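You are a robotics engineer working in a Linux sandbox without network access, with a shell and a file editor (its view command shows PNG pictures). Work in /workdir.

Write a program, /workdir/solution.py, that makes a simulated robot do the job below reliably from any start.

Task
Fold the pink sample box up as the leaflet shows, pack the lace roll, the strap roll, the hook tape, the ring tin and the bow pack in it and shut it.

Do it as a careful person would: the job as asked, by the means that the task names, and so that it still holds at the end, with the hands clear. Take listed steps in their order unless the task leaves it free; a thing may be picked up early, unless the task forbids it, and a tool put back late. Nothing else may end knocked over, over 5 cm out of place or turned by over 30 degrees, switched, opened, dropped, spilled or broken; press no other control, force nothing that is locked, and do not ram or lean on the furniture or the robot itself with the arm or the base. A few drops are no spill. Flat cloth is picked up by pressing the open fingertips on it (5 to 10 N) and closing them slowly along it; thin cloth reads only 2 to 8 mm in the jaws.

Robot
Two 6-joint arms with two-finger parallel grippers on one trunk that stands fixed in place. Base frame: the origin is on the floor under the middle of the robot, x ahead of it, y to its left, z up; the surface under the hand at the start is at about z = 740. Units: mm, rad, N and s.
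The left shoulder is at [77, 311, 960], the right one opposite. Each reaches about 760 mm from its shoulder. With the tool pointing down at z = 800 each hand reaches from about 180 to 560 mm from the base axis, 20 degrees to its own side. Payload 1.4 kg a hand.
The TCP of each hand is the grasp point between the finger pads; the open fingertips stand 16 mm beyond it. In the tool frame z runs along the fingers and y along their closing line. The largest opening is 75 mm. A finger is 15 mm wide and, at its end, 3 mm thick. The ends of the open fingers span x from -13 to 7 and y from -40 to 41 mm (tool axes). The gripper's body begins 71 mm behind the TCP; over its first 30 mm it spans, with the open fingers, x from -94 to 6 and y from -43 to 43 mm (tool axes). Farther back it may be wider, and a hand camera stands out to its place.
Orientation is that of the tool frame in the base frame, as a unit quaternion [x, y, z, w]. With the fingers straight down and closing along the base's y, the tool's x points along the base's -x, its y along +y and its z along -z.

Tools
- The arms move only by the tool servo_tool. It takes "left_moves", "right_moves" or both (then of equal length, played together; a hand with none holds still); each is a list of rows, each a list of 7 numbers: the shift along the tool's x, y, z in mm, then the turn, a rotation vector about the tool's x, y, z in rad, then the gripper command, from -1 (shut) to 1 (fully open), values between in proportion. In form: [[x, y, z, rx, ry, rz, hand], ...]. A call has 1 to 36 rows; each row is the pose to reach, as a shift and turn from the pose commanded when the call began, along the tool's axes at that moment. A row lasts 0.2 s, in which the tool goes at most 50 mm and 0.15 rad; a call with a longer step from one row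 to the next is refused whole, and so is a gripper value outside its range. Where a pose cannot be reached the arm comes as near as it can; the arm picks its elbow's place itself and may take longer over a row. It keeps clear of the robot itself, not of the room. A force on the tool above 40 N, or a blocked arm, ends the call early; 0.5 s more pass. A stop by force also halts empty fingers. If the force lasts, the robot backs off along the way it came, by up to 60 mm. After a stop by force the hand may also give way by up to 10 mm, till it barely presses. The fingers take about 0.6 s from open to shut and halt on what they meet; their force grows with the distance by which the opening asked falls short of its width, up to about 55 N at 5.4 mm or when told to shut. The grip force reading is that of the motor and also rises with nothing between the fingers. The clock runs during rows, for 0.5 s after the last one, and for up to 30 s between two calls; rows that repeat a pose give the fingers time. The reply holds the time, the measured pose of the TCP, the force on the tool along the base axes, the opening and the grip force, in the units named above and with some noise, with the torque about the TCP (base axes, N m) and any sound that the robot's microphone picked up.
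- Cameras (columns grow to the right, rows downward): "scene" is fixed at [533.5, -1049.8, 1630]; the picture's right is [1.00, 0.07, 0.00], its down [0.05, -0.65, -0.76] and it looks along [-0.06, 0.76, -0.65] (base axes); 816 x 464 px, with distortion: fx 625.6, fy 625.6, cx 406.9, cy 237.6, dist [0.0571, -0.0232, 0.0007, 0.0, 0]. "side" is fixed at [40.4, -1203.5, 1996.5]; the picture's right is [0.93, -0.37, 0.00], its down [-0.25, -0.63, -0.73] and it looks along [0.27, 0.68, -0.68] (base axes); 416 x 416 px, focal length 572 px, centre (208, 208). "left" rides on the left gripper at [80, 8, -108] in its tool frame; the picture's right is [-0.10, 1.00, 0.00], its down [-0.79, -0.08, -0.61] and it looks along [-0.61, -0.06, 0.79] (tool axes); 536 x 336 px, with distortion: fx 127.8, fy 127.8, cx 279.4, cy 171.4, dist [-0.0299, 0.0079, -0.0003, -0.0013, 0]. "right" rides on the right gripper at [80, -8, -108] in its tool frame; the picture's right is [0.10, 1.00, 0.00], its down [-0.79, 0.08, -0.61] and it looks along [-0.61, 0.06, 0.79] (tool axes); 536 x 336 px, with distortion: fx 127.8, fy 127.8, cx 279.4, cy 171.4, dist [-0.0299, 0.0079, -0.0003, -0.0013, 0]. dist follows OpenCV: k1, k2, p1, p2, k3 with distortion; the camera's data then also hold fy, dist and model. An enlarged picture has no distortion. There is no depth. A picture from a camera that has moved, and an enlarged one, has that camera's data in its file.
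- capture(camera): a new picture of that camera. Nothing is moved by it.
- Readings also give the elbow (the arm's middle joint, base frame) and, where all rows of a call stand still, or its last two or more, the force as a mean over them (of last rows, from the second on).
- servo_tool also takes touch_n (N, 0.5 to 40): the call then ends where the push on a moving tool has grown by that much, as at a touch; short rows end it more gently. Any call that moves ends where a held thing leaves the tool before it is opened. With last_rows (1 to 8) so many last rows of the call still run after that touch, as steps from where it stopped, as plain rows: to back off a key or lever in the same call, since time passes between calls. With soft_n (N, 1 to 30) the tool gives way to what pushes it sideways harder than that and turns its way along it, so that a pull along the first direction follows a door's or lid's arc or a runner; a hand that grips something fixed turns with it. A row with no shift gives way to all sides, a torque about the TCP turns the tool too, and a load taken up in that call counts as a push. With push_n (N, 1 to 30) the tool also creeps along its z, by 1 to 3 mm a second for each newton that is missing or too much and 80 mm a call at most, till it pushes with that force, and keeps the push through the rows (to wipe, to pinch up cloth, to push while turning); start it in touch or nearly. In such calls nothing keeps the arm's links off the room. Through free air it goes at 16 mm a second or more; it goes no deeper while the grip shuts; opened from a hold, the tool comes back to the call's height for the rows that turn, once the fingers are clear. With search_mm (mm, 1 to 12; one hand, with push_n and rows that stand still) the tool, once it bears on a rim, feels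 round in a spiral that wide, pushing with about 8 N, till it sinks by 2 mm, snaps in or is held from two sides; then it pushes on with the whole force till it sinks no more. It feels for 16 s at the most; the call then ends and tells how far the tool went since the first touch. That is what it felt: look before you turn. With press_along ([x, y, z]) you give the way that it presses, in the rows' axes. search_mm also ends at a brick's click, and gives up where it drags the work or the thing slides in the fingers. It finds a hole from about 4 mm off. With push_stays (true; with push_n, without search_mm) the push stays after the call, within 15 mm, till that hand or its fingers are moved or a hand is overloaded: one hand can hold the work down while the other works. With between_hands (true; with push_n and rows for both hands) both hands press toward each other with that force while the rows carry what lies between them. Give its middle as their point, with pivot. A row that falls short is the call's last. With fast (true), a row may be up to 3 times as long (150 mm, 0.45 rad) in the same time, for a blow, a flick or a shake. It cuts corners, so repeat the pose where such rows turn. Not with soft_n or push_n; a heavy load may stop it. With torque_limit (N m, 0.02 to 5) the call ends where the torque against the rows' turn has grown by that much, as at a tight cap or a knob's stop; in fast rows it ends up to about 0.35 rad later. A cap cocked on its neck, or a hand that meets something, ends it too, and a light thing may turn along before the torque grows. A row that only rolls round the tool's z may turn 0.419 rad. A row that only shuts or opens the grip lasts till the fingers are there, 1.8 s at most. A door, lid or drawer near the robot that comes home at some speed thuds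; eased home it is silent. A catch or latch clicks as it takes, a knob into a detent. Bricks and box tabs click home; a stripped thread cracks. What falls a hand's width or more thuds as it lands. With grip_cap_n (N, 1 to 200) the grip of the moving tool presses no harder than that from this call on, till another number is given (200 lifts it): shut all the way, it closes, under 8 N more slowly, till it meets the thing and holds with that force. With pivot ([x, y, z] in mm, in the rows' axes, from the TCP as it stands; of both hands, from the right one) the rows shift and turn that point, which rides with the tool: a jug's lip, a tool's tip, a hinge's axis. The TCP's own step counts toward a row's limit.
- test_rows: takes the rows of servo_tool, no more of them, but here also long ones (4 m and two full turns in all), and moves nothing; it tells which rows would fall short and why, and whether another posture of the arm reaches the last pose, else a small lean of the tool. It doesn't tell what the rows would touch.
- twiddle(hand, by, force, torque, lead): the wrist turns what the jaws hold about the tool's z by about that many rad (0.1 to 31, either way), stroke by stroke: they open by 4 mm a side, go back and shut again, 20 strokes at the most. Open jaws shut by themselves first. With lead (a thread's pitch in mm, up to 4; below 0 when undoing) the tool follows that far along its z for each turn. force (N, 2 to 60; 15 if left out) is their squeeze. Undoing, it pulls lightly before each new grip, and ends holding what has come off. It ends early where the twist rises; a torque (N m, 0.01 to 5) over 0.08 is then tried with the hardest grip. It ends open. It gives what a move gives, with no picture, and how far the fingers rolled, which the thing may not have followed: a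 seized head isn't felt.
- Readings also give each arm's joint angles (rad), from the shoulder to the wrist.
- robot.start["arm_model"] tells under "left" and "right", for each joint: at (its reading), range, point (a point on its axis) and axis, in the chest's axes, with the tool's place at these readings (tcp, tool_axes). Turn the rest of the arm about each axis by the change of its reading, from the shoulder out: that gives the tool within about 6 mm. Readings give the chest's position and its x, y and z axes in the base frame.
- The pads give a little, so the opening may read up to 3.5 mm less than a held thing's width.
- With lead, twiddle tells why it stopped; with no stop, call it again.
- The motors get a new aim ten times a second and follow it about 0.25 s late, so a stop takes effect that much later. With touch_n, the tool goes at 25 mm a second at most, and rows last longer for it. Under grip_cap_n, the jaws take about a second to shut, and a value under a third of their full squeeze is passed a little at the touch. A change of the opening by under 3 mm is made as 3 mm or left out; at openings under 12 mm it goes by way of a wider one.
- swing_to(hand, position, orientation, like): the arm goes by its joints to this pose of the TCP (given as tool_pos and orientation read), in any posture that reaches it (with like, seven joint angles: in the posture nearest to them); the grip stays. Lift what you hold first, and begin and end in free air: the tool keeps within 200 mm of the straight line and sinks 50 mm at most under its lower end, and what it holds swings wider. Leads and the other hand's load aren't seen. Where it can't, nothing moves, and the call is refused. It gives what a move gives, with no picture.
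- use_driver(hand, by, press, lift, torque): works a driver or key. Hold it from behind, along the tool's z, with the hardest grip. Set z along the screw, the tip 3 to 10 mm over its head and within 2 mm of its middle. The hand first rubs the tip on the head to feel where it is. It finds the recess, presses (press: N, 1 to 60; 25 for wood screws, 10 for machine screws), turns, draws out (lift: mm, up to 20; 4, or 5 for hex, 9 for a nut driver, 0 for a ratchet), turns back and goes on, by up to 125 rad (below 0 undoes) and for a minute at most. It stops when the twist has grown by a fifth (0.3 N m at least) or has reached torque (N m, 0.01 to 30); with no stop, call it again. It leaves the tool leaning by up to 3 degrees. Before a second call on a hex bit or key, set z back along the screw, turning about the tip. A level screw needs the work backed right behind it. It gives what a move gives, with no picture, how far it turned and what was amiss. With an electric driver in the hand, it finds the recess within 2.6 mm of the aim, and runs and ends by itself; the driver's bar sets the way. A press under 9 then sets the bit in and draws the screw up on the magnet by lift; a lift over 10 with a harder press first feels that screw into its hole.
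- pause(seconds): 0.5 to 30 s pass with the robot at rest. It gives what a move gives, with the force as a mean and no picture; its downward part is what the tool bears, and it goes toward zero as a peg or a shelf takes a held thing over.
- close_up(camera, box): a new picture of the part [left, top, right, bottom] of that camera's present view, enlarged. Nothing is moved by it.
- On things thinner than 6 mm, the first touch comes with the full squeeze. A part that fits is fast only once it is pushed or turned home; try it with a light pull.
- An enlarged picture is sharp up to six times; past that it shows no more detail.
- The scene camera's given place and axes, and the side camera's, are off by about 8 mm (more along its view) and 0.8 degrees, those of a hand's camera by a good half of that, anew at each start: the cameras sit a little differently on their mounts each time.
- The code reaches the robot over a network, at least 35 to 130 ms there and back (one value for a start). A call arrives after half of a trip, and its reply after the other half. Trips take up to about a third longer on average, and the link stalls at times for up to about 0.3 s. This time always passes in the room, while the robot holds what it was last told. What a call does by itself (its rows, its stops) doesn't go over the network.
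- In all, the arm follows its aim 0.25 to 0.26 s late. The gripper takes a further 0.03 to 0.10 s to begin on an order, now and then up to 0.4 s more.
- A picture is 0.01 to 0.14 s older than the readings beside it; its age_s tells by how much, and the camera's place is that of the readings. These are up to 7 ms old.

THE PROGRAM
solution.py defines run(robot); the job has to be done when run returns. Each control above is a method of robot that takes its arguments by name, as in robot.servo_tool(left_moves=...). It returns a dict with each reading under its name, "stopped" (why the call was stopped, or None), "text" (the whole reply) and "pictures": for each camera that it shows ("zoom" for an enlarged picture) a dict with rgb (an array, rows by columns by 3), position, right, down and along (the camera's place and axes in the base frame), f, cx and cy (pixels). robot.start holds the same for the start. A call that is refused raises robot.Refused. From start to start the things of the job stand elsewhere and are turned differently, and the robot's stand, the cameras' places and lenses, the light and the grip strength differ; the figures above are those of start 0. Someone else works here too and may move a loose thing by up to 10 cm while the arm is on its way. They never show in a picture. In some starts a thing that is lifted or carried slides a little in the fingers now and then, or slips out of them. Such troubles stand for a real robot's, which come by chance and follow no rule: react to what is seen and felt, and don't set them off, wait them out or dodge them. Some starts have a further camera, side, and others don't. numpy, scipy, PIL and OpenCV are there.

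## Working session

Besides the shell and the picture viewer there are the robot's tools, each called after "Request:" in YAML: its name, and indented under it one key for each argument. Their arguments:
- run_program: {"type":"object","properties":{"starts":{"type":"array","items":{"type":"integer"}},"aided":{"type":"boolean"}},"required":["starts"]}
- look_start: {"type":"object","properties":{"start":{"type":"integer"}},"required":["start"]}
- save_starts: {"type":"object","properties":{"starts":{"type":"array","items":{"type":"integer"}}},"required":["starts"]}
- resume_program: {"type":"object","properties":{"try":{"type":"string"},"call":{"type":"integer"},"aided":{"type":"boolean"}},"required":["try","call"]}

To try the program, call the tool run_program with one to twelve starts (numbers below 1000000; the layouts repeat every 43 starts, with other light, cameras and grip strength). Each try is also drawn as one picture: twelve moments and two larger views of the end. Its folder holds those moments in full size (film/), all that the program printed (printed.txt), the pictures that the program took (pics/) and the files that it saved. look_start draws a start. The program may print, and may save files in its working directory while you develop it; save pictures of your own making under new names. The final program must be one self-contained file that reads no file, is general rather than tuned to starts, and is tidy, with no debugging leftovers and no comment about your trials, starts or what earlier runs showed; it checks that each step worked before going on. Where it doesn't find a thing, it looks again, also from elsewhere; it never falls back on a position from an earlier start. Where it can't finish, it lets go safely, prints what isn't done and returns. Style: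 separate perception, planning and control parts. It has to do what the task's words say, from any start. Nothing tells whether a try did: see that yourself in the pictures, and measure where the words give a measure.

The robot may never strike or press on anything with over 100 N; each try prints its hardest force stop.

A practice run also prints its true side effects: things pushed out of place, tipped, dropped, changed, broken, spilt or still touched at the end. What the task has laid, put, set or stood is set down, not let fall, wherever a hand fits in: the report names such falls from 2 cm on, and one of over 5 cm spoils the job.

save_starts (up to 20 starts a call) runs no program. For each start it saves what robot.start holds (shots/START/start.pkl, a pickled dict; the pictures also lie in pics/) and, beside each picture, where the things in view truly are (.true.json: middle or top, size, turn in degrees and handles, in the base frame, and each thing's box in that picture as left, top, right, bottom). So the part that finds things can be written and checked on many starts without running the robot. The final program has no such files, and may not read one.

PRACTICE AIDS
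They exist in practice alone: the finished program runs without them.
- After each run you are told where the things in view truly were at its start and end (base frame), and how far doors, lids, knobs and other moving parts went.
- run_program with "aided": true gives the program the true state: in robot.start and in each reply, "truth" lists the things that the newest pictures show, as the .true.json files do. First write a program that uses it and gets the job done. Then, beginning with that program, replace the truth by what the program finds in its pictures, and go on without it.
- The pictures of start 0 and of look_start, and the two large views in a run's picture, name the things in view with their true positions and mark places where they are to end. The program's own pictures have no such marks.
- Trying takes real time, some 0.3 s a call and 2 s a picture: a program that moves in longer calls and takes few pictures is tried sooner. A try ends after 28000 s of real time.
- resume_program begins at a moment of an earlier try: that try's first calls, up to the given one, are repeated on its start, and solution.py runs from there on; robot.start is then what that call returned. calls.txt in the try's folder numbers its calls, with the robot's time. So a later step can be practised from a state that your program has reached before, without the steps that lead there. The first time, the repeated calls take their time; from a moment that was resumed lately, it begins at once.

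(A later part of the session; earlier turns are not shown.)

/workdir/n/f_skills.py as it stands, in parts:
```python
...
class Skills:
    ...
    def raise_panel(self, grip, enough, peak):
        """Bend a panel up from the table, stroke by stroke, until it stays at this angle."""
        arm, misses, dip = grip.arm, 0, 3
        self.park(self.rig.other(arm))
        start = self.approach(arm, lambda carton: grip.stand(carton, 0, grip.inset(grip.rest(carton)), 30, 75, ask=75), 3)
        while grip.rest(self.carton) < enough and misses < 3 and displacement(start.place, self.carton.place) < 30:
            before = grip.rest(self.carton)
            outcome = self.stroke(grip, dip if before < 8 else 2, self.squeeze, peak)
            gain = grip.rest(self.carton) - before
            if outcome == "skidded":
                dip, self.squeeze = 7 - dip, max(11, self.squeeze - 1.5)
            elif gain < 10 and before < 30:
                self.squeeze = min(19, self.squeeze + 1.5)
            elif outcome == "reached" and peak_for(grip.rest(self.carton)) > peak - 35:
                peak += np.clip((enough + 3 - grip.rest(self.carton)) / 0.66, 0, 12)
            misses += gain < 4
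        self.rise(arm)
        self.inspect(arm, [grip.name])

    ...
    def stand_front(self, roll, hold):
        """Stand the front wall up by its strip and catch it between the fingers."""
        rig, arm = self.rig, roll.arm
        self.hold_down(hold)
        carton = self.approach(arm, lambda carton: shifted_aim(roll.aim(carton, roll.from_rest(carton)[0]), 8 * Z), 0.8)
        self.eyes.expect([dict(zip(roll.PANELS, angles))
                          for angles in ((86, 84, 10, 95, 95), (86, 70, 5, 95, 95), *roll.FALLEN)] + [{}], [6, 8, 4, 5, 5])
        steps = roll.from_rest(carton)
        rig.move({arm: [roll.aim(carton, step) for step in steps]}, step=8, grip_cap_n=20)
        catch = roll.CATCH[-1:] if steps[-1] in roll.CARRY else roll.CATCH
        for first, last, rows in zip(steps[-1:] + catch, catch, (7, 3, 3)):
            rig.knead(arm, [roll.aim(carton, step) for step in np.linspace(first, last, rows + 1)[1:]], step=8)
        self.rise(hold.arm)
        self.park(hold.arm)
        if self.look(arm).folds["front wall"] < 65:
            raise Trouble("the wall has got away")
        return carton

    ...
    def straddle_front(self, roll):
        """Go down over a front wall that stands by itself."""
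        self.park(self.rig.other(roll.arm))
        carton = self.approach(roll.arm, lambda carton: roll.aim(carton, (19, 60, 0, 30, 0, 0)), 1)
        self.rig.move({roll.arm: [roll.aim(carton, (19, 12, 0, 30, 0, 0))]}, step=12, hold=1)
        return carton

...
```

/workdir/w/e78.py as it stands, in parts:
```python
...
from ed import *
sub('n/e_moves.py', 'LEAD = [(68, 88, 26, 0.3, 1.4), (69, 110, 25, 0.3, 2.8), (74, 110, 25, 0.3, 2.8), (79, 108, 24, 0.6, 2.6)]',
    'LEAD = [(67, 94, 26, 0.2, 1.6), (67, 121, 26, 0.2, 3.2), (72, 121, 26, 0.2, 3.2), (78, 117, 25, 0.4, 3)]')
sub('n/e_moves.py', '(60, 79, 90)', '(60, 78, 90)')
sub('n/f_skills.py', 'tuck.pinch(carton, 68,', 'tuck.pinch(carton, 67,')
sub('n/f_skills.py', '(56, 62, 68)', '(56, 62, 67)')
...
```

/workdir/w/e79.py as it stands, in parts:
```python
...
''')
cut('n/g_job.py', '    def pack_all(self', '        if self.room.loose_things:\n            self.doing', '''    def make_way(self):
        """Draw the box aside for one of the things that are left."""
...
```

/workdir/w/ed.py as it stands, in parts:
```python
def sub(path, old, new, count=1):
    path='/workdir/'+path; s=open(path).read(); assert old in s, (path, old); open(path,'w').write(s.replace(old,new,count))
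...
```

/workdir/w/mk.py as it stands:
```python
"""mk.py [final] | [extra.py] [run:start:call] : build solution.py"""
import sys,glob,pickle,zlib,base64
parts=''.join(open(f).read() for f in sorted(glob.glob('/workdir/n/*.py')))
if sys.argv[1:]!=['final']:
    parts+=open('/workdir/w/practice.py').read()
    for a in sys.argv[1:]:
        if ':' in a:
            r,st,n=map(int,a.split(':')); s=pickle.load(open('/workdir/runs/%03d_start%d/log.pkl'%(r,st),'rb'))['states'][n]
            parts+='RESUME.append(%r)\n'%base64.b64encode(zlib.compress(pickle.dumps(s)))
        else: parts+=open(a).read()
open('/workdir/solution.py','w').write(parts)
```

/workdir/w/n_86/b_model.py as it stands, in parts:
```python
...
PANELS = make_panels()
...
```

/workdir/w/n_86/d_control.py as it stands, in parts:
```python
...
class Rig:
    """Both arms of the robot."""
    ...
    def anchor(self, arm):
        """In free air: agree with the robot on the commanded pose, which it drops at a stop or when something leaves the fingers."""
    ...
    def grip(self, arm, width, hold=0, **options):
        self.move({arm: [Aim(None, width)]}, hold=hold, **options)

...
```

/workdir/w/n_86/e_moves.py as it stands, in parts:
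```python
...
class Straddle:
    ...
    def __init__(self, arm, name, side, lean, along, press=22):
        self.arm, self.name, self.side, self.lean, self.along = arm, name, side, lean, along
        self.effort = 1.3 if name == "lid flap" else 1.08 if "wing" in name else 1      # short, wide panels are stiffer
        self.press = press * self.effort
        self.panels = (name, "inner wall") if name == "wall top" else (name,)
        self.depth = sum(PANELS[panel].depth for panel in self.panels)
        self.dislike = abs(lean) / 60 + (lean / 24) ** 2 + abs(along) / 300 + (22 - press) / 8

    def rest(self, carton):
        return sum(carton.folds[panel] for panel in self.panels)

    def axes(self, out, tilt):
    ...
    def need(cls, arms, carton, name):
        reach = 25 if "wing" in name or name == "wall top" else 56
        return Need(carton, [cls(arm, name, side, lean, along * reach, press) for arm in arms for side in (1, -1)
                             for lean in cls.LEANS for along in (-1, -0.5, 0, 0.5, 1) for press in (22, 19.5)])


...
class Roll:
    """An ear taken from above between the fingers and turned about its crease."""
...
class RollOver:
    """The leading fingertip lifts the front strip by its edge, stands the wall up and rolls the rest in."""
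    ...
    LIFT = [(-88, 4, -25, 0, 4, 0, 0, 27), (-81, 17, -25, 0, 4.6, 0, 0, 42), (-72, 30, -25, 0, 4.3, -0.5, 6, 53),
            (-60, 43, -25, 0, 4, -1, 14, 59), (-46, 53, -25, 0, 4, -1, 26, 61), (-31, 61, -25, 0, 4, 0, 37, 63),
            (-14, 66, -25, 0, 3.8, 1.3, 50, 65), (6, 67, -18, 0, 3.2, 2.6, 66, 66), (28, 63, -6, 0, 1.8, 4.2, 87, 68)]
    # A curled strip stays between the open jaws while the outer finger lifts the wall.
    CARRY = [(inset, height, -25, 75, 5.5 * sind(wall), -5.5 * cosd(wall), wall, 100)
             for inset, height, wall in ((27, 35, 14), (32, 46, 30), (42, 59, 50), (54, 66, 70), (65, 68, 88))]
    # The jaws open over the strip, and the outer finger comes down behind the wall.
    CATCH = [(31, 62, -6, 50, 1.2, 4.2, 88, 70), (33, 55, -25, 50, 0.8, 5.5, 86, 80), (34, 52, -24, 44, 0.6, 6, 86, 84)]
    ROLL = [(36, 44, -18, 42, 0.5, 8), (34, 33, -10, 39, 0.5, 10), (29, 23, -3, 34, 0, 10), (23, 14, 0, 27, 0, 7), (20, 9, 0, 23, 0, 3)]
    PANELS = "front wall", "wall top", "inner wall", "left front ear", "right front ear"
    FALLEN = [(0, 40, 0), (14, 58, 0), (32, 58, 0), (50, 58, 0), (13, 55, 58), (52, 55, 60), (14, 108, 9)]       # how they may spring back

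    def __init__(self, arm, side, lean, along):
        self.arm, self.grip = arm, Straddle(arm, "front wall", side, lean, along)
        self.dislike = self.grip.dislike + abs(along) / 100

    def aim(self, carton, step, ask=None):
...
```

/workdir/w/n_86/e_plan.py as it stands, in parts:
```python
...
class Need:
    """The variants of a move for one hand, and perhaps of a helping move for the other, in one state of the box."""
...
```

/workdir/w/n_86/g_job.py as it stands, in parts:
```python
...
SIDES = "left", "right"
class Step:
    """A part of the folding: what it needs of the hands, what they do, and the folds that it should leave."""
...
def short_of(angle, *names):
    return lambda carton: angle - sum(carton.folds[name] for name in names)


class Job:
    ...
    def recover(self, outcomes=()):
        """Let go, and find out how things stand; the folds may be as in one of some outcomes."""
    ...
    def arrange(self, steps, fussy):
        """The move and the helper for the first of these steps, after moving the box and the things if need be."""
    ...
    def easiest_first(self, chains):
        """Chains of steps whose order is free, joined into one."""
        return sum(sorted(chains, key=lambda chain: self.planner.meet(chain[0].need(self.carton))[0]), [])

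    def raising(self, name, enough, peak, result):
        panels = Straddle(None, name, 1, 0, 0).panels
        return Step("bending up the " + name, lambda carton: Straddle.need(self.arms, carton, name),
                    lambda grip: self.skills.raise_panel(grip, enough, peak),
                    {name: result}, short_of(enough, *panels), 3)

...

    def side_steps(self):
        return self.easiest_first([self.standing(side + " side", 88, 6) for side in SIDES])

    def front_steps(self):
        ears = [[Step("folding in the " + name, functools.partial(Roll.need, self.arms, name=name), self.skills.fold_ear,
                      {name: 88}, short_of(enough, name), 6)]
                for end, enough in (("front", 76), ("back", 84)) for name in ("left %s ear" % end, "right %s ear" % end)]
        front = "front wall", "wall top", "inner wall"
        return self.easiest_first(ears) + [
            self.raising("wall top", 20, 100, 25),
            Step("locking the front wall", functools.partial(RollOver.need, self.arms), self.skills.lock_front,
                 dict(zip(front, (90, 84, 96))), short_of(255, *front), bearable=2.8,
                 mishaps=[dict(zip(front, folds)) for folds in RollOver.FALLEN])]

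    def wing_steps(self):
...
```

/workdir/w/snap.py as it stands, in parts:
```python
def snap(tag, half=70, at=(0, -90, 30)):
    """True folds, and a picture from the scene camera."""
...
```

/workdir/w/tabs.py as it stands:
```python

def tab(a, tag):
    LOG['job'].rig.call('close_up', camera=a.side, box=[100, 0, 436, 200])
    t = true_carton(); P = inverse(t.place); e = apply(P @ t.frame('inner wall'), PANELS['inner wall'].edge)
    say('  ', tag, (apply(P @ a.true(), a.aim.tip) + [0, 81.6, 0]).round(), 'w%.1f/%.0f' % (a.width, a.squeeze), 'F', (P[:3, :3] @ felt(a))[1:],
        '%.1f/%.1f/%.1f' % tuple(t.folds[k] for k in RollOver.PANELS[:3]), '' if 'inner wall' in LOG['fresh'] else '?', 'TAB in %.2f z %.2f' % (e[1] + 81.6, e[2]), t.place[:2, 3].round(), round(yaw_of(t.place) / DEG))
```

```bash
cd /workdir && python3 - <<'E'
import sys; sys.path.insert(0,'w')
from ed import *
sub('n/e_moves.py','''        self.effort = 1.3 if name == "lid flap" else 1.08 if "wing" in name else 1      # short, wide panels are stiffer
        self.press = press * self.effort
        self.panels''','''        self.effort = 1.3 if name == "lid flap" else 1.08 if "wing" in name else 1      # short, wide panels are stiffer
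        self.press = press * self.effort
        self.panels''')
sub('n/e_moves.py','''    def rest(self, carton):
        return sum(carton.folds[panel] for panel in self.panels)
''','''    def strain(self):
        """Press and squeeze harder from now on."""
        gain = min(1.12, 1.3 / self.effort)
        self.effort, self.press = gain * self.effort, gain * self.press

    def rest(self, carton):
        return sum(carton.folds[panel] for panel in self.panels)
''')
sub('n/e_moves.py','''        reach = 25 if "wing" in name or name == "wall top" else 56
        return Need(carton, [cls(arm, name, side, lean, along * reach, press) for arm in arms for side in (1, -1)
''','''        """At the wall top, the broad back of the standing finger has to pass between the ears."""
        middle, reach = (-20, 6) if name == "wall top" else (0, 25 if "wing" in name else 56)
        return Need(carton, [cls(arm, name, side, lean, side * middle + along * reach, press) for arm in arms for side in (1, -1)
''')
sub('n/f_skills.py','''                self.squeeze = min(19, self.squeeze + 1.5)
            elif''','''                self.squeeze = min(19, self.squeeze + 1.5)
                if gain < 4 and before < 8:
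                    grip.strain()
            elif''')
sub('n/g_job.py','''        ears = [[Step("folding in the " + name, functools.partial(Roll.need, self.arms, name=name), self.skills.fold_ear,
                      {name: 88}, short_of(enough, name), 6)]
                for end, enough in (("front", 76), ("back", 84)) for name in ("left %s ear" % end, "right %s ear" % end)]
        front = "front wall", "wall top", "inner wall"
        return self.easiest_first(ears) + [
            self.raising("wall top", 20, 100, 25),
            Step("locking the front wall", functools.partial(RollOver.need, self.arms), self.skills.lock_front,
                 dict(zip(front, (90, 84, 96))), short_of(255, *front), bearable=2.8,
                 mishaps=[dict(zip(front, folds)) for folds in RollOver.FALLEN])]
''','''        front = RollOver.PANELS[:3]
        ears = [[self.ear_step(side + " front ear", "front wall", 76, 2)] for side in SIDES] + \\
            [[self.ear_step(side + " back ear", "back wall", 84, 6)] for side in SIDES]
        return self.easiest_first(ears) + [
            self.raising("wall top", 20, 100, 25),
            Step("locking the front wall", functools.partial(RollOver.need, self.arms), self.skills.lock_front,
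                 dict(zip(front, (90, 84, 96))), lambda carton: max(short_of(255, *front)(carton), 2.5 * (self.rig.clicks < 2)), 3,
                 bearable=2.8, mishaps=[dict(zip(front, folds)) for folds in RollOver.FALLEN])]
''')
sub('n/g_job.py','''    def side_steps(self):''','''    def ear_step(self, name, wall, enough, slack):
        """Behind a wall that is half up, an ear can neither be measured nor reached."""
        return Step("folding in the " + name, functools.partial(Roll.need, self.arms, name=name), self.skills.fold_ear,
                    {name: 88}, lambda carton: (enough - carton.folds[name]) * (carton.folds[wall] < 35), slack)

    def side_steps(self):''')
E
cat > w/z9.py <<'E'

def main(job):
    rig, skills = job.rig, job.skills
    arm = job.arms[1]; roll = RollOver(arm, -1, -8, 0)
    carton = skills.straddle_front(roll)
    rig.knead(arm, [roll.aim(carton, (8, 14, 0, 10, 0, 0), 0)], step=8, hold=4, grip_cap_n=30)
    rig.knead(arm, [roll.aim(carton, (40, 14, 0, 70, 0, 0))], step=8, hold=2); tab(arm, 'splay')
    rig.move({arm: [roll.aim(carton, (40, 90, 0, 70, 0, 0))]}, step=15, hold=2); tab(arm, 'out'); rig.anchor(arm)
    step = job.front_steps()[-1]
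    job.recover(step.outcomes)
    move, knead = Rig.move, Rig.knead
    def spy(rig, paths, **k):
        (arm, aims), = paths.items()
        if k.get('grip_cap_n') == 20 and len(aims) > 2:
            for aim in aims:
                move(rig, {arm: [aim]}, **k); tab(arm, '  carry'); snap('     ', 60, (0, -100, 30))
            return
        move(rig, paths, **k)
    def spy2(rig, arm, aims, **k):
        knead(rig, arm, aims, **k); tab(arm, '  knead')
    Rig.move, Rig.knead = spy, spy2
    step.act(*job.arrange([step], 0))
    raise Stop
E
python3 w/mk.py w/snap.py w/tabs.py w/z9.py 86:8:718
```

```text
(no output)
```

Request:
resume_program:
  try: "086_start8"
  call: 718
  aided: true

```text
start 8: the program ran to its end; ended at 1423 s after 98 calls; force stops 0; side effects: trim box front is still touched; trim box inner is still touched; picture: runs/093_start8/film.png
truly, at the start (base frame, mm): pink sample box middle [437.0, 170.0, 741.0], turned 17.0 degrees; lace roll middle [688.0, 434.0, 752.0], turned 0.0 degrees; pink sample box inside top [436.0, 172.0, 743.0], turned 17.0 degrees; strap roll middle [524.0, 506.0, 749.0], turned -83.0 degrees; hook tape middle [338.0, -212.0, 754.0], turned -118.0 degrees; ring tin middle [365.0, -137.0, 750.0], turned -81.0 degrees; bow pack middle [412.0, -317.0, 751.0], turned -5.0 degrees; pink sample box left back ear middle [288.0, 232.0, 741.0], turned to 0.0 degrees (shut 90.0, open 0.0); pink sample box left side middle [318.0, 133.0, 741.0], turned to 0.0 degrees (shut 90.0, open 0.0); pink sample box back wall middle [406.0, 270.0, 741.0], turned to -0.0 degrees (shut 90.0, open 0.0); pink sample box left front ear middle [350.0, 31.0, 741.0], turned to -0.0 degrees (shut 90.0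, open 0.0); pink sample box left lid wing middle [266.0, 333.0, 741.0], turned to 0.0 degrees (shut 90.0, open 0.0); pink sample box lid middle [376.0, 364.0, 741.0], turned to -0.0 degrees (shut 90.0, open 0.0); pink sample box front wall middle [468.0, 71.0, 741.0], turned to -0.0 degrees (shut 90.0, open 0.0); pink sample box right back ear middle [524.0, 306.0, 741.0], turned to 0.0 degrees (shut 90.0, open 0.0); pink sample box wall top middle [476.0, 46.0, 741.0], turned to -0.0 degrees (shut 90.0, open 0.0)
truly, at the end (base frame, mm): pink sample box middle [376.0, -1.0, 742.0], turned -40.0 degrees; lace roll middle [688.0, 434.0, 752.0], turned 0.0 degrees; pink sample box inside top [377.0, 0.0, 743.0], turned -40.0 degrees; strap roll middle [524.0, 506.0, 749.0], turned -83.0 degrees; hook tape middle [318.0, -331.0, 754.0], turned -137.0 degrees; ring tin middle [378.0, -392.0, 750.0], turned -144.0 degrees; bow pack middle [412.0, -317.0, 751.0], turned -5.0 degrees; pink sample box inner wall middle [318.0, -71.0, 788.0], turned to 75.5 degrees (shut 90.0, open 0.0); pink sample box wall top middle [304.0, -87.0, 779.0], turned to 39.3 degrees (shut 90.0, open 0.0); pink sample box front wall middle [314.0, -75.0, 758.0], turned to 48.0 degrees (shut 90.0, open 0.0); pink sample box left front ear middle [265.0, -16.0, 767.0], turned to 81.4 degrees (shut 90.0, open 0.0); pink sample box right front ear middle [382.0, -113.0, 767.0], turned to 81.4 degrees (shut 90.0, open 0.0); pink sample box left side middle [296.0, 65.0, 764.0], turned to 83.7 degrees (shut 90.0, open 0.0); pink sample box right side middle [456.0, -67.0, 764.0], turned to 83.7 degrees (shut 90.0, open 0.0); pink sample box left back ear middle [366.0, 111.0, 767.0], turned to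 85.9 degrees (shut 90.0, open 0.0); pink sample box right back ear middle [487.0, 10.0, 767.0], turned to 86.4 degrees (shut 90.0, open 0.0)
truly, parts that move: pink sample box left back ear turns from 90 (shut) to 0 (open) degrees: 0 at the start, 0 to 85.9 on the way, 85.9 at the end; pink sample box left side turns from 90 (shut) to 0 (open) degrees: 0 at the start, 0 to 88.3 on the way, 83.7 at the end; pink sample box back wall turns from 90 (shut) to 0 (open) degrees: -0 at the start, -0.1 to 0.2 on the way, -0 at the end; pink sample box left front ear turns from 90 (shut) to 0 (open) degrees: -0 at the start, -0 to 95.5 on the way, 81.4 at the end; pink sample box left lid wing turns from 90 (shut) to 0 (open) degrees: 0 at the start, 0 to 0.1 on the way, 0.1 at the end; pink sample box lid turns from 90 (shut) to 0 (open) degrees: -0 at the start, -0.1 to 0.1 on the way, 0.1 at the end; pink sample box front wall turns from 90 (shut) to 0 (open) degrees: -0 at the start, -0 to 91 on the way, 48 at the end; pink sample box right back ear turns from 90 (shut) to 0 (open) degrees: 0 at the start, 0 to 86.5 on the way, 86.4 at the end
816/1423s FAILED finding the blank and the things Trouble('the wall has got away')
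```

```bash
cd /workdir && cut -c1-170 runs/093_start8/log.txt | grep -v "NOTE ..taken"
```

```text
721/1264s  see r  1.00/196/0.00 (373 21 -10) fw=89 wt=84 iw=96 rs=87 rfe=90 rbe=86 ls=89 lfe=80 lbe=85 | err [0.6 0.2 0.7] -0.9 wt:+13 iw:-11 lfe:-10 0.5s
726/1271s    splay [ 0. 46. 16.] w70.2/0 F [-0.2 -0.2] 55.8/52.0/63.0  TAB in 19.23 z 51.88 [372.  18.] -9
728/1273s    out [ 1. 45. 90.] w70.2/0 F [-0.6  0.9] 52.8/51.8/62.8  TAB in 16.47 z 53.12 [372.  18.] -9
740/1290s  see l  0.96/259/0.01 (370 17 -9) fw=54 wt=54 iw=59 ls=87 lbe=87 | err [-1.4 -0.4 -0.4] -0.6  1.7s
744/1300s  see r  0.99/219/0.01 (371 18 -9) rs=83 | err [-0.2  0.7  0.7] -0.7 iw:-4 rs:-2 lfe:-2 0.8s
755/1312s  see l  0.94/254/0.02 (371 15 -9) iw=25 | err [-0.5 -1.9  1. ] -0.1 iw:-38 lfe:-2 1.8s
755/1312s  see r  1.01/240/0.01 (373 15 -9)  | err [ 0.8 -2.   0.2] -0.6 iw:-38 lfe:-2 0.2s
755/1312s  things lace [-3.8 -4.5] 0.10; strap [ 2.1 -3.5] 0.80; hook [-1.1  1.9] 0.91; ring [0.2 0.2] 0.73; bow [-0.4  0.3] 1 0.88
765/1321s  see l  0.92/167/0.00 (372 18 -9) iw=29 | err [ 0.8  0.6 -1.3] -0.4 wt:+2 iw:-34 0.6s
765/1321s  see r  0.99/128/0.00 (370 15 -10)  | err [-1.9 -2.6 -0.1] -0.8 wt:+3 iw:-33 0.1s
765/1321s  things lace [-2.8 -4.5] 0.56
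765/1321s == state: finding the blank and the things
765/1321s best_place from cost 3.5: (array([370.,   0.]), -40) [] 27s
765/1321s >> draw Clasp(r name=right side side=-1 lean=-20 along=0) cost 0.3
769/1358s  see r  0.90/136/0.01 (372 18 -9) iw=55 lbe=84 | err [0.1 1.  1. ] -0.4 wt:+3 iw:-8 rfe:+6 0.9s
780/1375s  see r  0.96/145/0.01 (369 0 -39) ls=84 | err [0.3 0.8 0.8] -0.2 wt:+5 iw:-7 rfe:+7 0.6s
780/1375s >> lock_front RollOver(r name=front wall side=-1 lean=0 along=0) Hold(l lean=24 spot=(0, 35) turn=240 tilt=25) cost 2.6
784/1386s  see l  0.89/141/0.01 (369 -1 -39)  | err [ 0.2 -1.   1.4] 0.1 wt:+5 iw:-6 1.4s
789/1397s  see r  0.97/157/0.00 (368 1 -39)  | err [-0.6  2.2  0.8] 0.2 wt:+4 iw:-6 0.4s
795/1404s      carry [ -2. -51.  28.] w74.6/0 F [-0.4  1.2] 51.5/50.7/61.7  TAB in 14.74 z 55.11 [369.  -0.] -39
797/1404s       fw=52 wt=51 iw=62 rs=84 rfe=82 rbe=86 ls=84 lfe=82 lbe=86 box=(369, 0, -39)
799/1405s      carry [ -1. -37.  28.] w74.6/0 F [0.2 0.1] 51.5/50.7/61.7  TAB in 14.74 z 55.11 [369.  -0.] -39
800/1405s       
802/1407s      carry [-1. -6. 39.] w74.8/2 F [2.6 1.8] 86.9/47.5/60.1  TAB in 43.93 z 40.36 [369.  -0.] -39
803/1407s       fw=87 wt=48 iw=60 rfe=90 lfe=90
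805/1409s      carry [-1. -3. 39.] w74.8/2 F [3.4 2.8] 90.9/47.5/60.1  TAB in 46.54 z 37.20 [369.  -0.] -39
806/1409s       fw=91 rfe=95 lfe=95
808/1410s      carry [-2. -3. 40.] w75.0/3 F [ 6.9 -2.1] 91.0/47.5/60.1  TAB in 46.60 z 37.12 [369.  -0.] -39
809/1410s       lfe=96
811/1414s      knead [ 0. 21. 38.] w45.3/12 F [-1.7  0.7] 48.3/39.5/74.8  TAB in 10.91 z 54.56 [369.   1.] -39
816/1423s  see r  0.97/162/0.00 (371 1 -39) fw=47 | err [1.7 1.7 0.7] -0.1 wt:+12 iw:-20 rfe:+8 1.4s
816/1423s TROUBLE the wall has got away
816/1423s        812 l tip [ 3. 33. 14.] aim [ 3. 33. 15.] F [ 3.  2. -1.] ask 0 w 0.0/40
816/1423s        813 l tip [ 4. 28. 84.] aim [ 2. 28. 84.] F [ 7.  3. -2.] ask 0 w 0.0/40
816/1423s        814 l tip [-351.  252.  215.] aim [-353.  251.  215.] F [1. 1. 1.] ask 75 w 74.8/0
816/1423s FAILED finding the blank and the things Trouble('the wall has got away')
816/1423s == state: finding the blank and the things
```

```bash
cd /workdir && python3 - <<'E'
import sys; sys.path.insert(0,'w')
from ed import *
sub('n/e_moves.py','''    ROLL = [(36, 44''','''    # After a carry the jaws narrow instead, and the inner finger comes down on the strip.
    NARROW = [(37, 61, -25, 44, 5.5, 0, 88, 100), (35, 52, -24, 44, 5, 6, 88, 100), (34, 52, -24, 44, 2.5, 7, 88, 100)]
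    ROLL = [(36, 44''')
sub('n/f_skills.py',"catch = roll.CATCH[-1:] if steps[-1] in roll.CARRY else roll.CATCH","catch = roll.NARROW if steps[-1] in roll.CARRY else roll.CATCH")
sub('w/z9.py',"tab(arm, '  carry'); snap('     ', 60, (0, -100, 30))","tab(arm, '  carry')")
E
python3 w/mk.py w/snap.py w/tabs.py w/z9.py 86:8:718
```

```text
(no output)
```

Request:
resume_program:
  try: "086_start8"
  call: 718
  aided: true

```text
start 8: the program ran to its end; ended at 1382 s after 66 calls; force stops 0; side effects: none; picture: runs/094_start8/film.png
truly, at the start (base frame, mm): pink sample box middle [437.0, 170.0, 741.0], turned 17.0 degrees; lace roll middle [688.0, 434.0, 752.0], turned 0.0 degrees; pink sample box inside top [436.0, 172.0, 743.0], turned 17.0 degrees; strap roll middle [524.0, 506.0, 749.0], turned -83.0 degrees; hook tape middle [338.0, -212.0, 754.0], turned -118.0 degrees; ring tin middle [365.0, -137.0, 750.0], turned -81.0 degrees; bow pack middle [412.0, -317.0, 751.0], turned -5.0 degrees; pink sample box left back ear middle [288.0, 232.0, 741.0], turned to 0.0 degrees (shut 90.0, open 0.0); pink sample box left side middle [318.0, 133.0, 741.0], turned to 0.0 degrees (shut 90.0, open 0.0); pink sample box back wall middle [406.0, 270.0, 741.0], turned to -0.0 degrees (shut 90.0, open 0.0); pink sample box left front ear middle [350.0, 31.0, 741.0], turned to -0.0 degrees (shut 90.0, open 0.0); pink sample box left lid wing middle [266.0, 333.0, 741.0], turned to 0.0 degrees (shut 90.0, open 0.0); pink sample box lid middle [376.0, 364.0, 741.0], turned to -0.0 degrees (shut 90.0, open 0.0); pink sample box front wall middle [468.0, 71.0, 741.0], turned to -0.0 degrees (shut 90.0, open 0.0); pink sample box right back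 ear middle [524.0, 306.0, 741.0], turned to 0.0 degrees (shut 90.0, open 0.0); pink sample box wall top middle [476.0, 46.0, 741.0], turned to -0.0 degrees (shut 90.0, open 0.0)
truly, at the end (base frame, mm): pink sample box middle [374.0, -2.0, 742.0], turned -20.0 degrees; lace roll middle [688.0, 434.0, 752.0], turned 0.0 degrees; pink sample box inside top [374.0, 0.0, 743.0], turned -20.0 degrees; strap roll middle [524.0, 506.0, 749.0], turned -83.0 degrees; hook tape middle [318.0, -331.0, 754.0], turned -137.0 degrees; ring tin middle [378.0, -392.0, 750.0], turned -144.0 degrees; bow pack middle [412.0, -317.0, 751.0], turned -5.0 degrees; pink sample box right side middle [471.0, -37.0, 764.0], turned to 83.4 degrees (shut 90.0, open 0.0); pink sample box right front ear middle [417.0, -105.0, 767.0], turned to 82.4 degrees (shut 90.0, open 0.0); pink sample box right back ear middle [475.0, 46.0, 767.0], turned to 86.4 degrees (shut 90.0, open 0.0); pink sample box inner wall middle [344.0, -83.0, 790.0], turned to 61.5 degrees (shut 90.0, open 0.0); pink sample box wall top middle [336.0, -103.0, 780.0], turned to 50.6 degrees (shut 90.0, open 0.0); pink sample box front wall middle [341.0, -91.0, 759.0], turned to 52.0 degrees (shut 90.0, open 0.0); pink sample box back wall middle [410.0, 96.0, 742.0], turned to -0.0 degrees (shut 90.0, open 0.0); pink sample box left front ear middle [274.0, -52.0, 767.0], turned to 82.4 degrees (shut 90.0, open 0.0); pink sample box left back ear middle [327.0, 101.0, 767.0], turned to 85.9 degrees (shut 90.0, open 0.0)
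truly, parts that move: pink sample box left back ear turns from 90 (shut) to 0 (open) degrees: 0 at the start, 0 to 85.9 on the way, 85.9 at the end; pink sample box left side turns from 90 (shut) to 0 (open) degrees: 0 at the start, 0 to 88.3 on the way, 83.6 at the end; pink sample box back wall turns from 90 (shut) to 0 (open) degrees: -0 at the start, -0.1 to 0.1 on the way, -0 at the end; pink sample box left front ear turns from 90 (shut) to 0 (open) degrees: -0 at the start, -0 to 89.6 on the way, 82.4 at the end; pink sample box left lid wing turns from 90 (shut) to 0 (open) degrees: 0 at the start, 0 to 0.1 on the way, 0.1 at the end; pink sample box lid turns from 90 (shut) to 0 (open) degrees: -0 at the start, -0.1 to -0 on the way, 0 at the end; pink sample box front wall turns from 90 (shut) to 0 (open) degrees: -0 at the start, -0 to 90 on the way, 52 at the end; pink sample box right back ear turns from 90 (shut) to 0 (open) degrees: 0 at the start, 0 to 86.5 on the way, 86.4 at the end
784/1381s FAILED finding the blank and the things Trouble('the hands cannot get at it')
```

```bash
cd /workdir && cut -c1-170 runs/094_start8/log.txt | grep -v "NOTE ..taken" | tail -n +14
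```

```text
768/1326s >> draw Clasp(r name=right side side=-1 lean=-20 along=0) cost 0.3
772/1364s  see r  0.91/138/0.01 (372 18 -9) iw=53 lbe=85 | err [0.5 1.5 0.9] -0.3 wt:+4 iw:-9 rfe:+5 0.9s
784/1381s  see r  0.95/144/0.00 (368 -1 -19)  | err [ 0.8 -0.1  1.8] -0.5 wt:+5 iw:-7 rfe:+6 lbe:-2 0.6s
784/1381s FAILED finding the blank and the things Trouble('the hands cannot get at it')
784/1381s == state: finding the blank and the things
```

```bash
cd /workdir && sed -i 's/    step.act(\*job.arrange(\[step\], 0))/    job.perform([step])/' w/z9.py && python3 w/mk.py w/snap.py w/tabs.py w/z9.py 86:8:718
```

```text
(no output)
```

Request:
resume_program:
  try: "086_start8"
  call: 718
  aided: true

```text
start 8: the program ran to its end; ended at 1706 s after 262 calls; force stops 1, the hardest at 40 N; side effects: none; picture: runs/095_start8/film.png
truly, at the start (base frame, mm): pink sample box middle [437.0, 170.0, 741.0], turned 17.0 degrees; lace roll middle [688.0, 434.0, 752.0], turned 0.0 degrees; pink sample box inside top [436.0, 172.0, 743.0], turned 17.0 degrees; strap roll middle [524.0, 506.0, 749.0], turned -83.0 degrees; hook tape middle [338.0, -212.0, 754.0], turned -118.0 degrees; ring tin middle [365.0, -137.0, 750.0], turned -81.0 degrees; bow pack middle [412.0, -317.0, 751.0], turned -5.0 degrees; pink sample box left back ear middle [288.0, 232.0, 741.0], turned to 0.0 degrees (shut 90.0, open 0.0); pink sample box left side middle [318.0, 133.0, 741.0], turned to 0.0 degrees (shut 90.0, open 0.0); pink sample box back wall middle [406.0, 270.0, 741.0], turned to -0.0 degrees (shut 90.0, open 0.0); pink sample box left front ear middle [350.0, 31.0, 741.0], turned to -0.0 degrees (shut 90.0, open 0.0); pink sample box left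 lid wing middle [266.0, 333.0, 741.0], turned to 0.0 degrees (shut 90.0, open 0.0); pink sample box lid middle [376.0, 364.0, 741.0], turned to -0.0 degrees (shut 90.0, open 0.0); pink sample box front wall middle [468.0, 71.0, 741.0], turned to -0.0 degrees (shut 90.0, open 0.0); pink sample box right back ear middle [524.0, 306.0, 741.0], turned to 0.0 degrees (shut 90.0, open 0.0); pink sample box wall top middle [476.0, 46.0, 741.0], turned to -0.0 degrees (shut 90.0, open 0.0)
truly, at the end (base frame, mm): pink sample box middle [375.0, -8.0, 742.0], turned -30.0 degrees; lace roll middle [688.0, 434.0, 752.0], turned 0.0 degrees; pink sample box inside top [376.0, -7.0, 743.0], turned -30.0 degrees; strap roll middle [524.0, 506.0, 749.0], turned -83.0 degrees; hook tape middle [318.0, -331.0, 754.0], turned -137.0 degrees; ring tin middle [378.0, -392.0, 750.0], turned -144.0 degrees; bow pack middle [412.0, -317.0, 751.0], turned -5.0 degrees; pink sample box wall top middle [336.0, -76.0, 787.0], turned to 79.6 degrees (shut 90.0, open 0.0); pink sample box left side middle [287.0, 43.0, 764.0], turned to 88.7 degrees (shut 90.0, open 0.0); pink sample box inner wall middle [338.0, -73.0, 766.0], turned to 99.4 degrees (shut 90.0, open 0.0); pink sample box front wall middle [334.0, -79.0, 764.0], turned to 89.5 degrees (shut 90.0, open 0.0); pink sample box left back ear middle [350.0, 100.0, 764.0], turned to 85.8 degrees (shut 90.0, open 0.0); pink sample box right side middle [464.0, -60.0, 764.0], turned to 88.7 degrees (shut 90.0, open 0.0); pink sample box back wall middle [428.0, 82.0, 742.0], turned to 0.0 degrees (shut 90.0, open 0.0); pink sample box right back ear middle [482.0, 22.0, 764.0], turned to 86.4 degrees (shut 90.0, open 0.0); pink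 sample box lid middle [478.0, 167.0, 742.0], turned to -0.0 degrees (shut 90.0, open 0.0)
truly, parts that move: pink sample box left back ear turns from 90 (shut) to 0 (open) degrees: 0 at the start, 0 to 85.9 on the way, 85.8 at the end; pink sample box left side turns from 90 (shut) to 0 (open) degrees: 0 at the start, 0 to 89 on the way, 88.7 at the end; pink sample box back wall turns from 90 (shut) to 0 (open) degrees: -0 at the start, -0.4 to 0.5 on the way, 0 at the end; pink sample box left front ear turns from 90 (shut) to 0 (open) degrees: -0 at the start, -0 to 95.3 on the way, 89.6 at the end; pink sample box left lid wing turns from 90 (shut) to 0 (open) degrees: 0 at the start, 0 to 0.2 on the way, 0.2 at the end; pink sample box lid turns from 90 (shut) to 0 (open) degrees: -0 at the start, -0.1 to 0.1 on the way, -0 at the end; pink sample box front wall turns from 90 (shut) to 0 (open) degrees: -0 at the start, -0 to 91 on the way, 89.5 at the end; pink sample box right back ear turns from 90 (shut) to 0 (open) degrees: 0 at the start, 0 to 86.5 on the way, 86.4 at the end
locking the front wall: the hands cannot get at it; trying again
locking the front wall: a move fell short: stopped in row 2 (right hand): the force on the tool passed its limit at 40 N (the readings are from after the stop); the commanded pose is now the measured one; trying again
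980/1705s FINISHED stop
```

```bash
cd /workdir && cut -c1-170 runs/095_start8/log.txt | grep -v -E "NOTE ..taken|things" | tail -n +12
```

```text
765/1321s >> draw Clasp(r name=right side side=-1 lean=-20 along=0) cost 0.3
769/1359s  see r  0.92/139/0.01 (372 18 -9) iw=55 lbe=85 | err [0.6 0.8 1. ] -0.5 wt:+3 iw:-8 rfe:+7 0.9s
781/1376s  see r  0.95/142/0.01 (370 0 -19)  | err [ 0.5 -0.6  1.4] -0.3 fw:+2 wt:+4 iw:-6 rfe:+8 lbe:-2 0.6s
793/1394s  see l  0.95/263/0.01 (368 0 -19) iw=59 | err [-1.8 -0.8  0.1] -0.2 lfe:-2 2.4s
797/1405s  see r  0.98/211/0.00 (369 0 -19)  | err [-1.3  0.  -0.1] -0.4 wt:+3 iw:-4 1.8s
808/1418s  see l  0.91/226/0.03 (369 0 -19)  | err [-0.8 -1.4  0.1] 0.2 wt:+3 iw:-4 1.9s
808/1418s  see r  1.00/235/0.01 (369 -1 -19)  | err [-1.  -1.9  0.2] -0.3 wt:+3 iw:-4 0.1s
818/1428s  see l  0.94/167/0.02 (370 1 -19) ls=84 | err [-0.4  0.6 -0.6] -0.2 wt:+3 iw:-3 rfe:+7 0.8s
818/1428s  see r  0.99/133/0.00 (369 -1 -19)  | err [-0.9 -2.7 -0. ] -0.3 wt:+4 iw:-3 rfe:+7 0.1s
818/1428s == state: locking the front wall
818/1428s best_place from cost 10.0: (array([350., -40.]), -30) [] 41s
818/1428s >> draw Clasp(r name=right side side=-1 lean=-10 along=30) cost 0.2
822/1466s  see r  0.93/127/0.00 (370 1 -19)  | err [-0.   0.6  1.3] -0.1 wt:+3 iw:-4 rfe:+7 0.6s
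833/1481s  see r  0.93/122/0.01 (350 -41 -29)  | err [0.3 0.4 1.4] -0.4 wt:+3 iw:-3 rfe:+8 0.5s
833/1481s >> lock_front RollOver(r name=front wall side=-1 lean=8 along=0) Hold(l lean=24 spot=(0, 35) turn=240 tilt=25) cost 2.5
837/1492s  see l  0.93/142/0.01 (350 -42 -29)  | err [ 0.3 -1.4  1.5] -0.3 wt:+3 iw:-3 1.4s
844/1506s  see r  0.98/144/0.00 (349 -38 -29)  | err [-0.5  2.7  1.4] -0.3 wt:+3 iw:-4 0.1s
850/1512s      carry [ -3. -50.  29.] w75.0/0 F [-0.7  1.3] 51.5/50.3/61.2  TAB in 14.50 z 55.77 [350. -41.] -29
852/1513s      carry [ -2. -35.  30.] w75.0/0 F [-0.6  0.8] 51.5/50.3/61.2  TAB in 14.50 z 55.77 [350. -41.] -29
854/1515s      carry [-1. -9. 39.] w75.0/1 F [2.9 0.1] 80.1/46.6/59.0  TAB in 39.10 z 46.85 [350. -41.] -29
856/1516s      carry [-0. -3. 41.] w75.0/0 F [3.4 2.1] 90.9/46.3/58.9  TAB in 46.98 z 39.03 [350. -40.] -29
858/1518s      carry [-1. -2. 41.] w75.0/0 F [ 6.6 -1.8] 91.0/46.3/58.9  TAB in 47.05 z 38.95 [350. -40.] -29
860/1520s      knead [-0. 40. 63.] w47.3/2 F [4.4 1.4] 91.0/46.3/58.9  TAB in 47.05 z 38.95 [350. -40.] -29
862/1522s      knead [ 1. 35. 49.] w44.4/0 F [ 2.8 -2. ] 79.7/47.8/60.9  TAB in 38.61 z 44.72 [350. -40.] -29
864/1523s      knead [ 3. 36. 49.] w44.4/1 F [-0.8 -1.8] 79.8/47.8/61.9  TAB in 38.57 z 43.91 [350. -40.] -29
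871/1536s  see r  0.96/153/0.00 (350 -40 -29) fw=81 wt=67 iw=4 rfe=95 lfe=95 | err [0.9 0.7 0.3] -0.5 wt:+18 iw:-59 rs:-3 lfe:+7 1.4s
873/1538s      knead [ 3. 36. 36.] w41.6/1 F [-0.7 -2.8] 82.8/53.3/75.9  TAB in 35.65 z 27.86 [347. -46.] -29
875/1539s      knead [ 1. 33. 19.] w38.5/0 F [-0.7 -1.8] 86.3/66.3/82.1  TAB in 27.82 z 14.24 [346. -49.] -29
877/1541s      knead [ 2. 35.  7.] w33.4/4 F [-0.8 -0.3] 86.6/64.1/81.2  TAB in 29.64 z 15.71 [342. -56.] -29
878/1542s NOTE ['stopped in row 1 (right hand): the held thing left the tool; the commanded pose is now the measured one']
880/1543s      knead [ 2. 28.  6.] w26.2/3 F [-0.4 -1. ] 88.2/66.0/91.1  TAB in 22.48 z 10.16 [346. -49.] -29
882/1544s      knead [ 2. 23.  6.] w21.8/2 F [ 0.2 -0.4] 88.5/68.0/95.4  TAB in 18.20 z 8.11 [346. -45.] -29
884/1546s      knead [ 3. 12. 11.] w8.8/22 F [ 0.3 -0. ] 89.9/71.1/109.1  TAB in 5.99 z 5.52 [344. -40.] -29
886/1548s      knead [ 4. 15. 22.] w14.1/2 F [-0.1  1.2] 89.3/70.3/103.0  TAB in 11.10 z 6.02 [343. -42.] -29
888/1550s      knead [ 3. 11. 22.] w10.6/12 F [-0.   1.1] 89.7/69.9/107.7  TAB in 7.89 z 5.71 [345. -41.] -29
890/1554s      knead [ 4. 12.  8.] w8.8/34 F [  0.5 -14.2] 90.2/73.9/106.4  TAB in 6.03 z 5.18 [344. -45.] -29
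892/1556s      knead [ 2. 14. 23.] w13.6/0 F [0.1 0.2] 89.6/74.3/104.4  TAB in 7.21 z 5.22 [346. -42.] -29
894/1558s      knead [ 2. 10. 24.] w8.8/29 F [ 0.1 -0.3] 89.7/75.0/105.3  TAB in 6.03 z 5.11 [347. -40.] -29
896/1562s      knead [ 1. 12. 24.] w8.8/29 F [  1.4 -23.5] 89.7/75.8/104.5  TAB in 6.06 z 5.03 [347. -40.] -29
897/1563s NOTE ['stopped in row 2 (right hand): the force on the tool passed its limit at 40 N (the readings are from after the stop); the commanded pose is now the measu
897/1563s TROUBLE a move fell short: stopped in row 2 (right hand): the force on the tool passed its limit at 40 N (th
897/1563s        893 r tip [ -2. -73.  24.] aim [ -2. -73.  22.] F [ 0. -0. -0.] ask 0 w 8.8/29
897/1563s        895 r tip [ -3. -71.  23.] aim [ -2. -73.   7.] F [ 1. -0. 25.] ask 0 w 8.8/29
897/1563s        897 r tip [ -5. -82.   6.] aim [ -5. -82.   6.] F [ 1. -0.  1.] ask 14 w 13.9/0
911/1582s  see l  1.00/234/0.00 (346 -37 -29) fw=89 wt=84 iw=96 rs=88 rfe=90 ls=89 lfe=90 | err [-0.8  1.6 -1.1] 0.0 wt:+7 iw:-6 1.5s
915/1594s  see r  1.00/250/0.00 (347 -38 -29)  | err [ 0.8  0.8 -0.3] -0.1 fw:-2 wt:+6 iw:-7 rs:-2 0.9s
926/1607s  see l  0.94/239/0.02 (347 -39 -29)  | err [ 0.6 -0.3 -0.5] 0.2 wt:+6 iw:-7 rs:-2 1.1s
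926/1607s  see r  1.01/227/0.02 (345 -39 -29)  | err [-1.3  0.2  0.3] -0.2 wt:+6 iw:-7 rs:-2 0.3s
936/1615s  see l  0.99/150/0.00 (346 -37 -29)  | err [-0.3  1.5 -0.8] -0.1 wt:+6 iw:-7 rs:-2 0.2s
936/1615s  see r  1.00/146/0.01 (346 -40 -29)  | err [-0.6 -0.7 -0.2] -0.4 wt:+7 iw:-7 0.2s
936/1615s == state: locking the front wall
936/1615s best_place from cost 10.0: (array([370.,   0.]), -30) [] 31s
936/1615s >> draw Clasp(r name=front wall side=-1 lean=0 along=0) cost -0.2
940/1653s  see r  0.96/215/0.01 (346 -37 -29) lfe=81 | err [-0.8  2.   1.2] -0.1 wt:+6 iw:-7 lfe:-9 0.6s
950/1667s  see r  1.00/221/0.00 (369 -7 -30)  | err [0.8 0.7 1.1] -1.0 wt:+6 iw:-6 lfe:-10 0.2s
950/1667s >> lock_front RollOver(r name=front wall side=-1 lean=0 along=20) Hold(l lean=12 spot=(0, 35) turn=210 tilt=25) cost 2.7
953/1670s  see r  0.98/214/0.00 (368 -6 -29)  | err [-0.3  1.9  0.8] -0.7 wt:+6 iw:-6 lfe:-10 0.1s
958/1677s      knead [-22.  10.   8.] w8.6/42 F [0.1 0.9] 90.0/78.0/102.5  TAB in 5.98 z 4.75 [368.  -9.] -29
960/1678s      knead [-22.  13.  22.] w13.6/0 F [-0.2  0.6] 89.5/77.7/101.2  TAB in 7.15 z 4.86 [368.  -8.] -29
962/1681s      knead [-22.  10.  22.] w9.0/22 F [-0.2  0.4] 89.7/78.2/102.2  TAB in 6.04 z 4.76 [368.  -6.] -29
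963/1684s NOTE ['heard: click, click']
964/1684s      knead [-21.  12.  22.] w9.0/23 F [  1.6 -22.7] 89.6/80.2/100.2  TAB in 6.08 z 4.55 [368.  -6.] -29
966/1686s      knead [-21.  18.  13.] w27.9/0 F [-0.   0.5] 89.5/79.6/99.4  TAB in 7.12 z 4.64 [369.  -7.] -29
969/1689s  see r  0.98/205/0.00 (369 -5 -29)  | err [-0.2  1.5  0.8] -0.5 wt:+4 iw:-4 lfe:-11 0.1s
980/1705s  see r  1.00/244/0.00 (369 -6 -29) lfe=78 | err [ 0.8  0.7 -0.4] -0.6 wt:+4 iw:-3 0.8s
980/1705s FINISHED stop
980/1705s == state: locking the front wall
```

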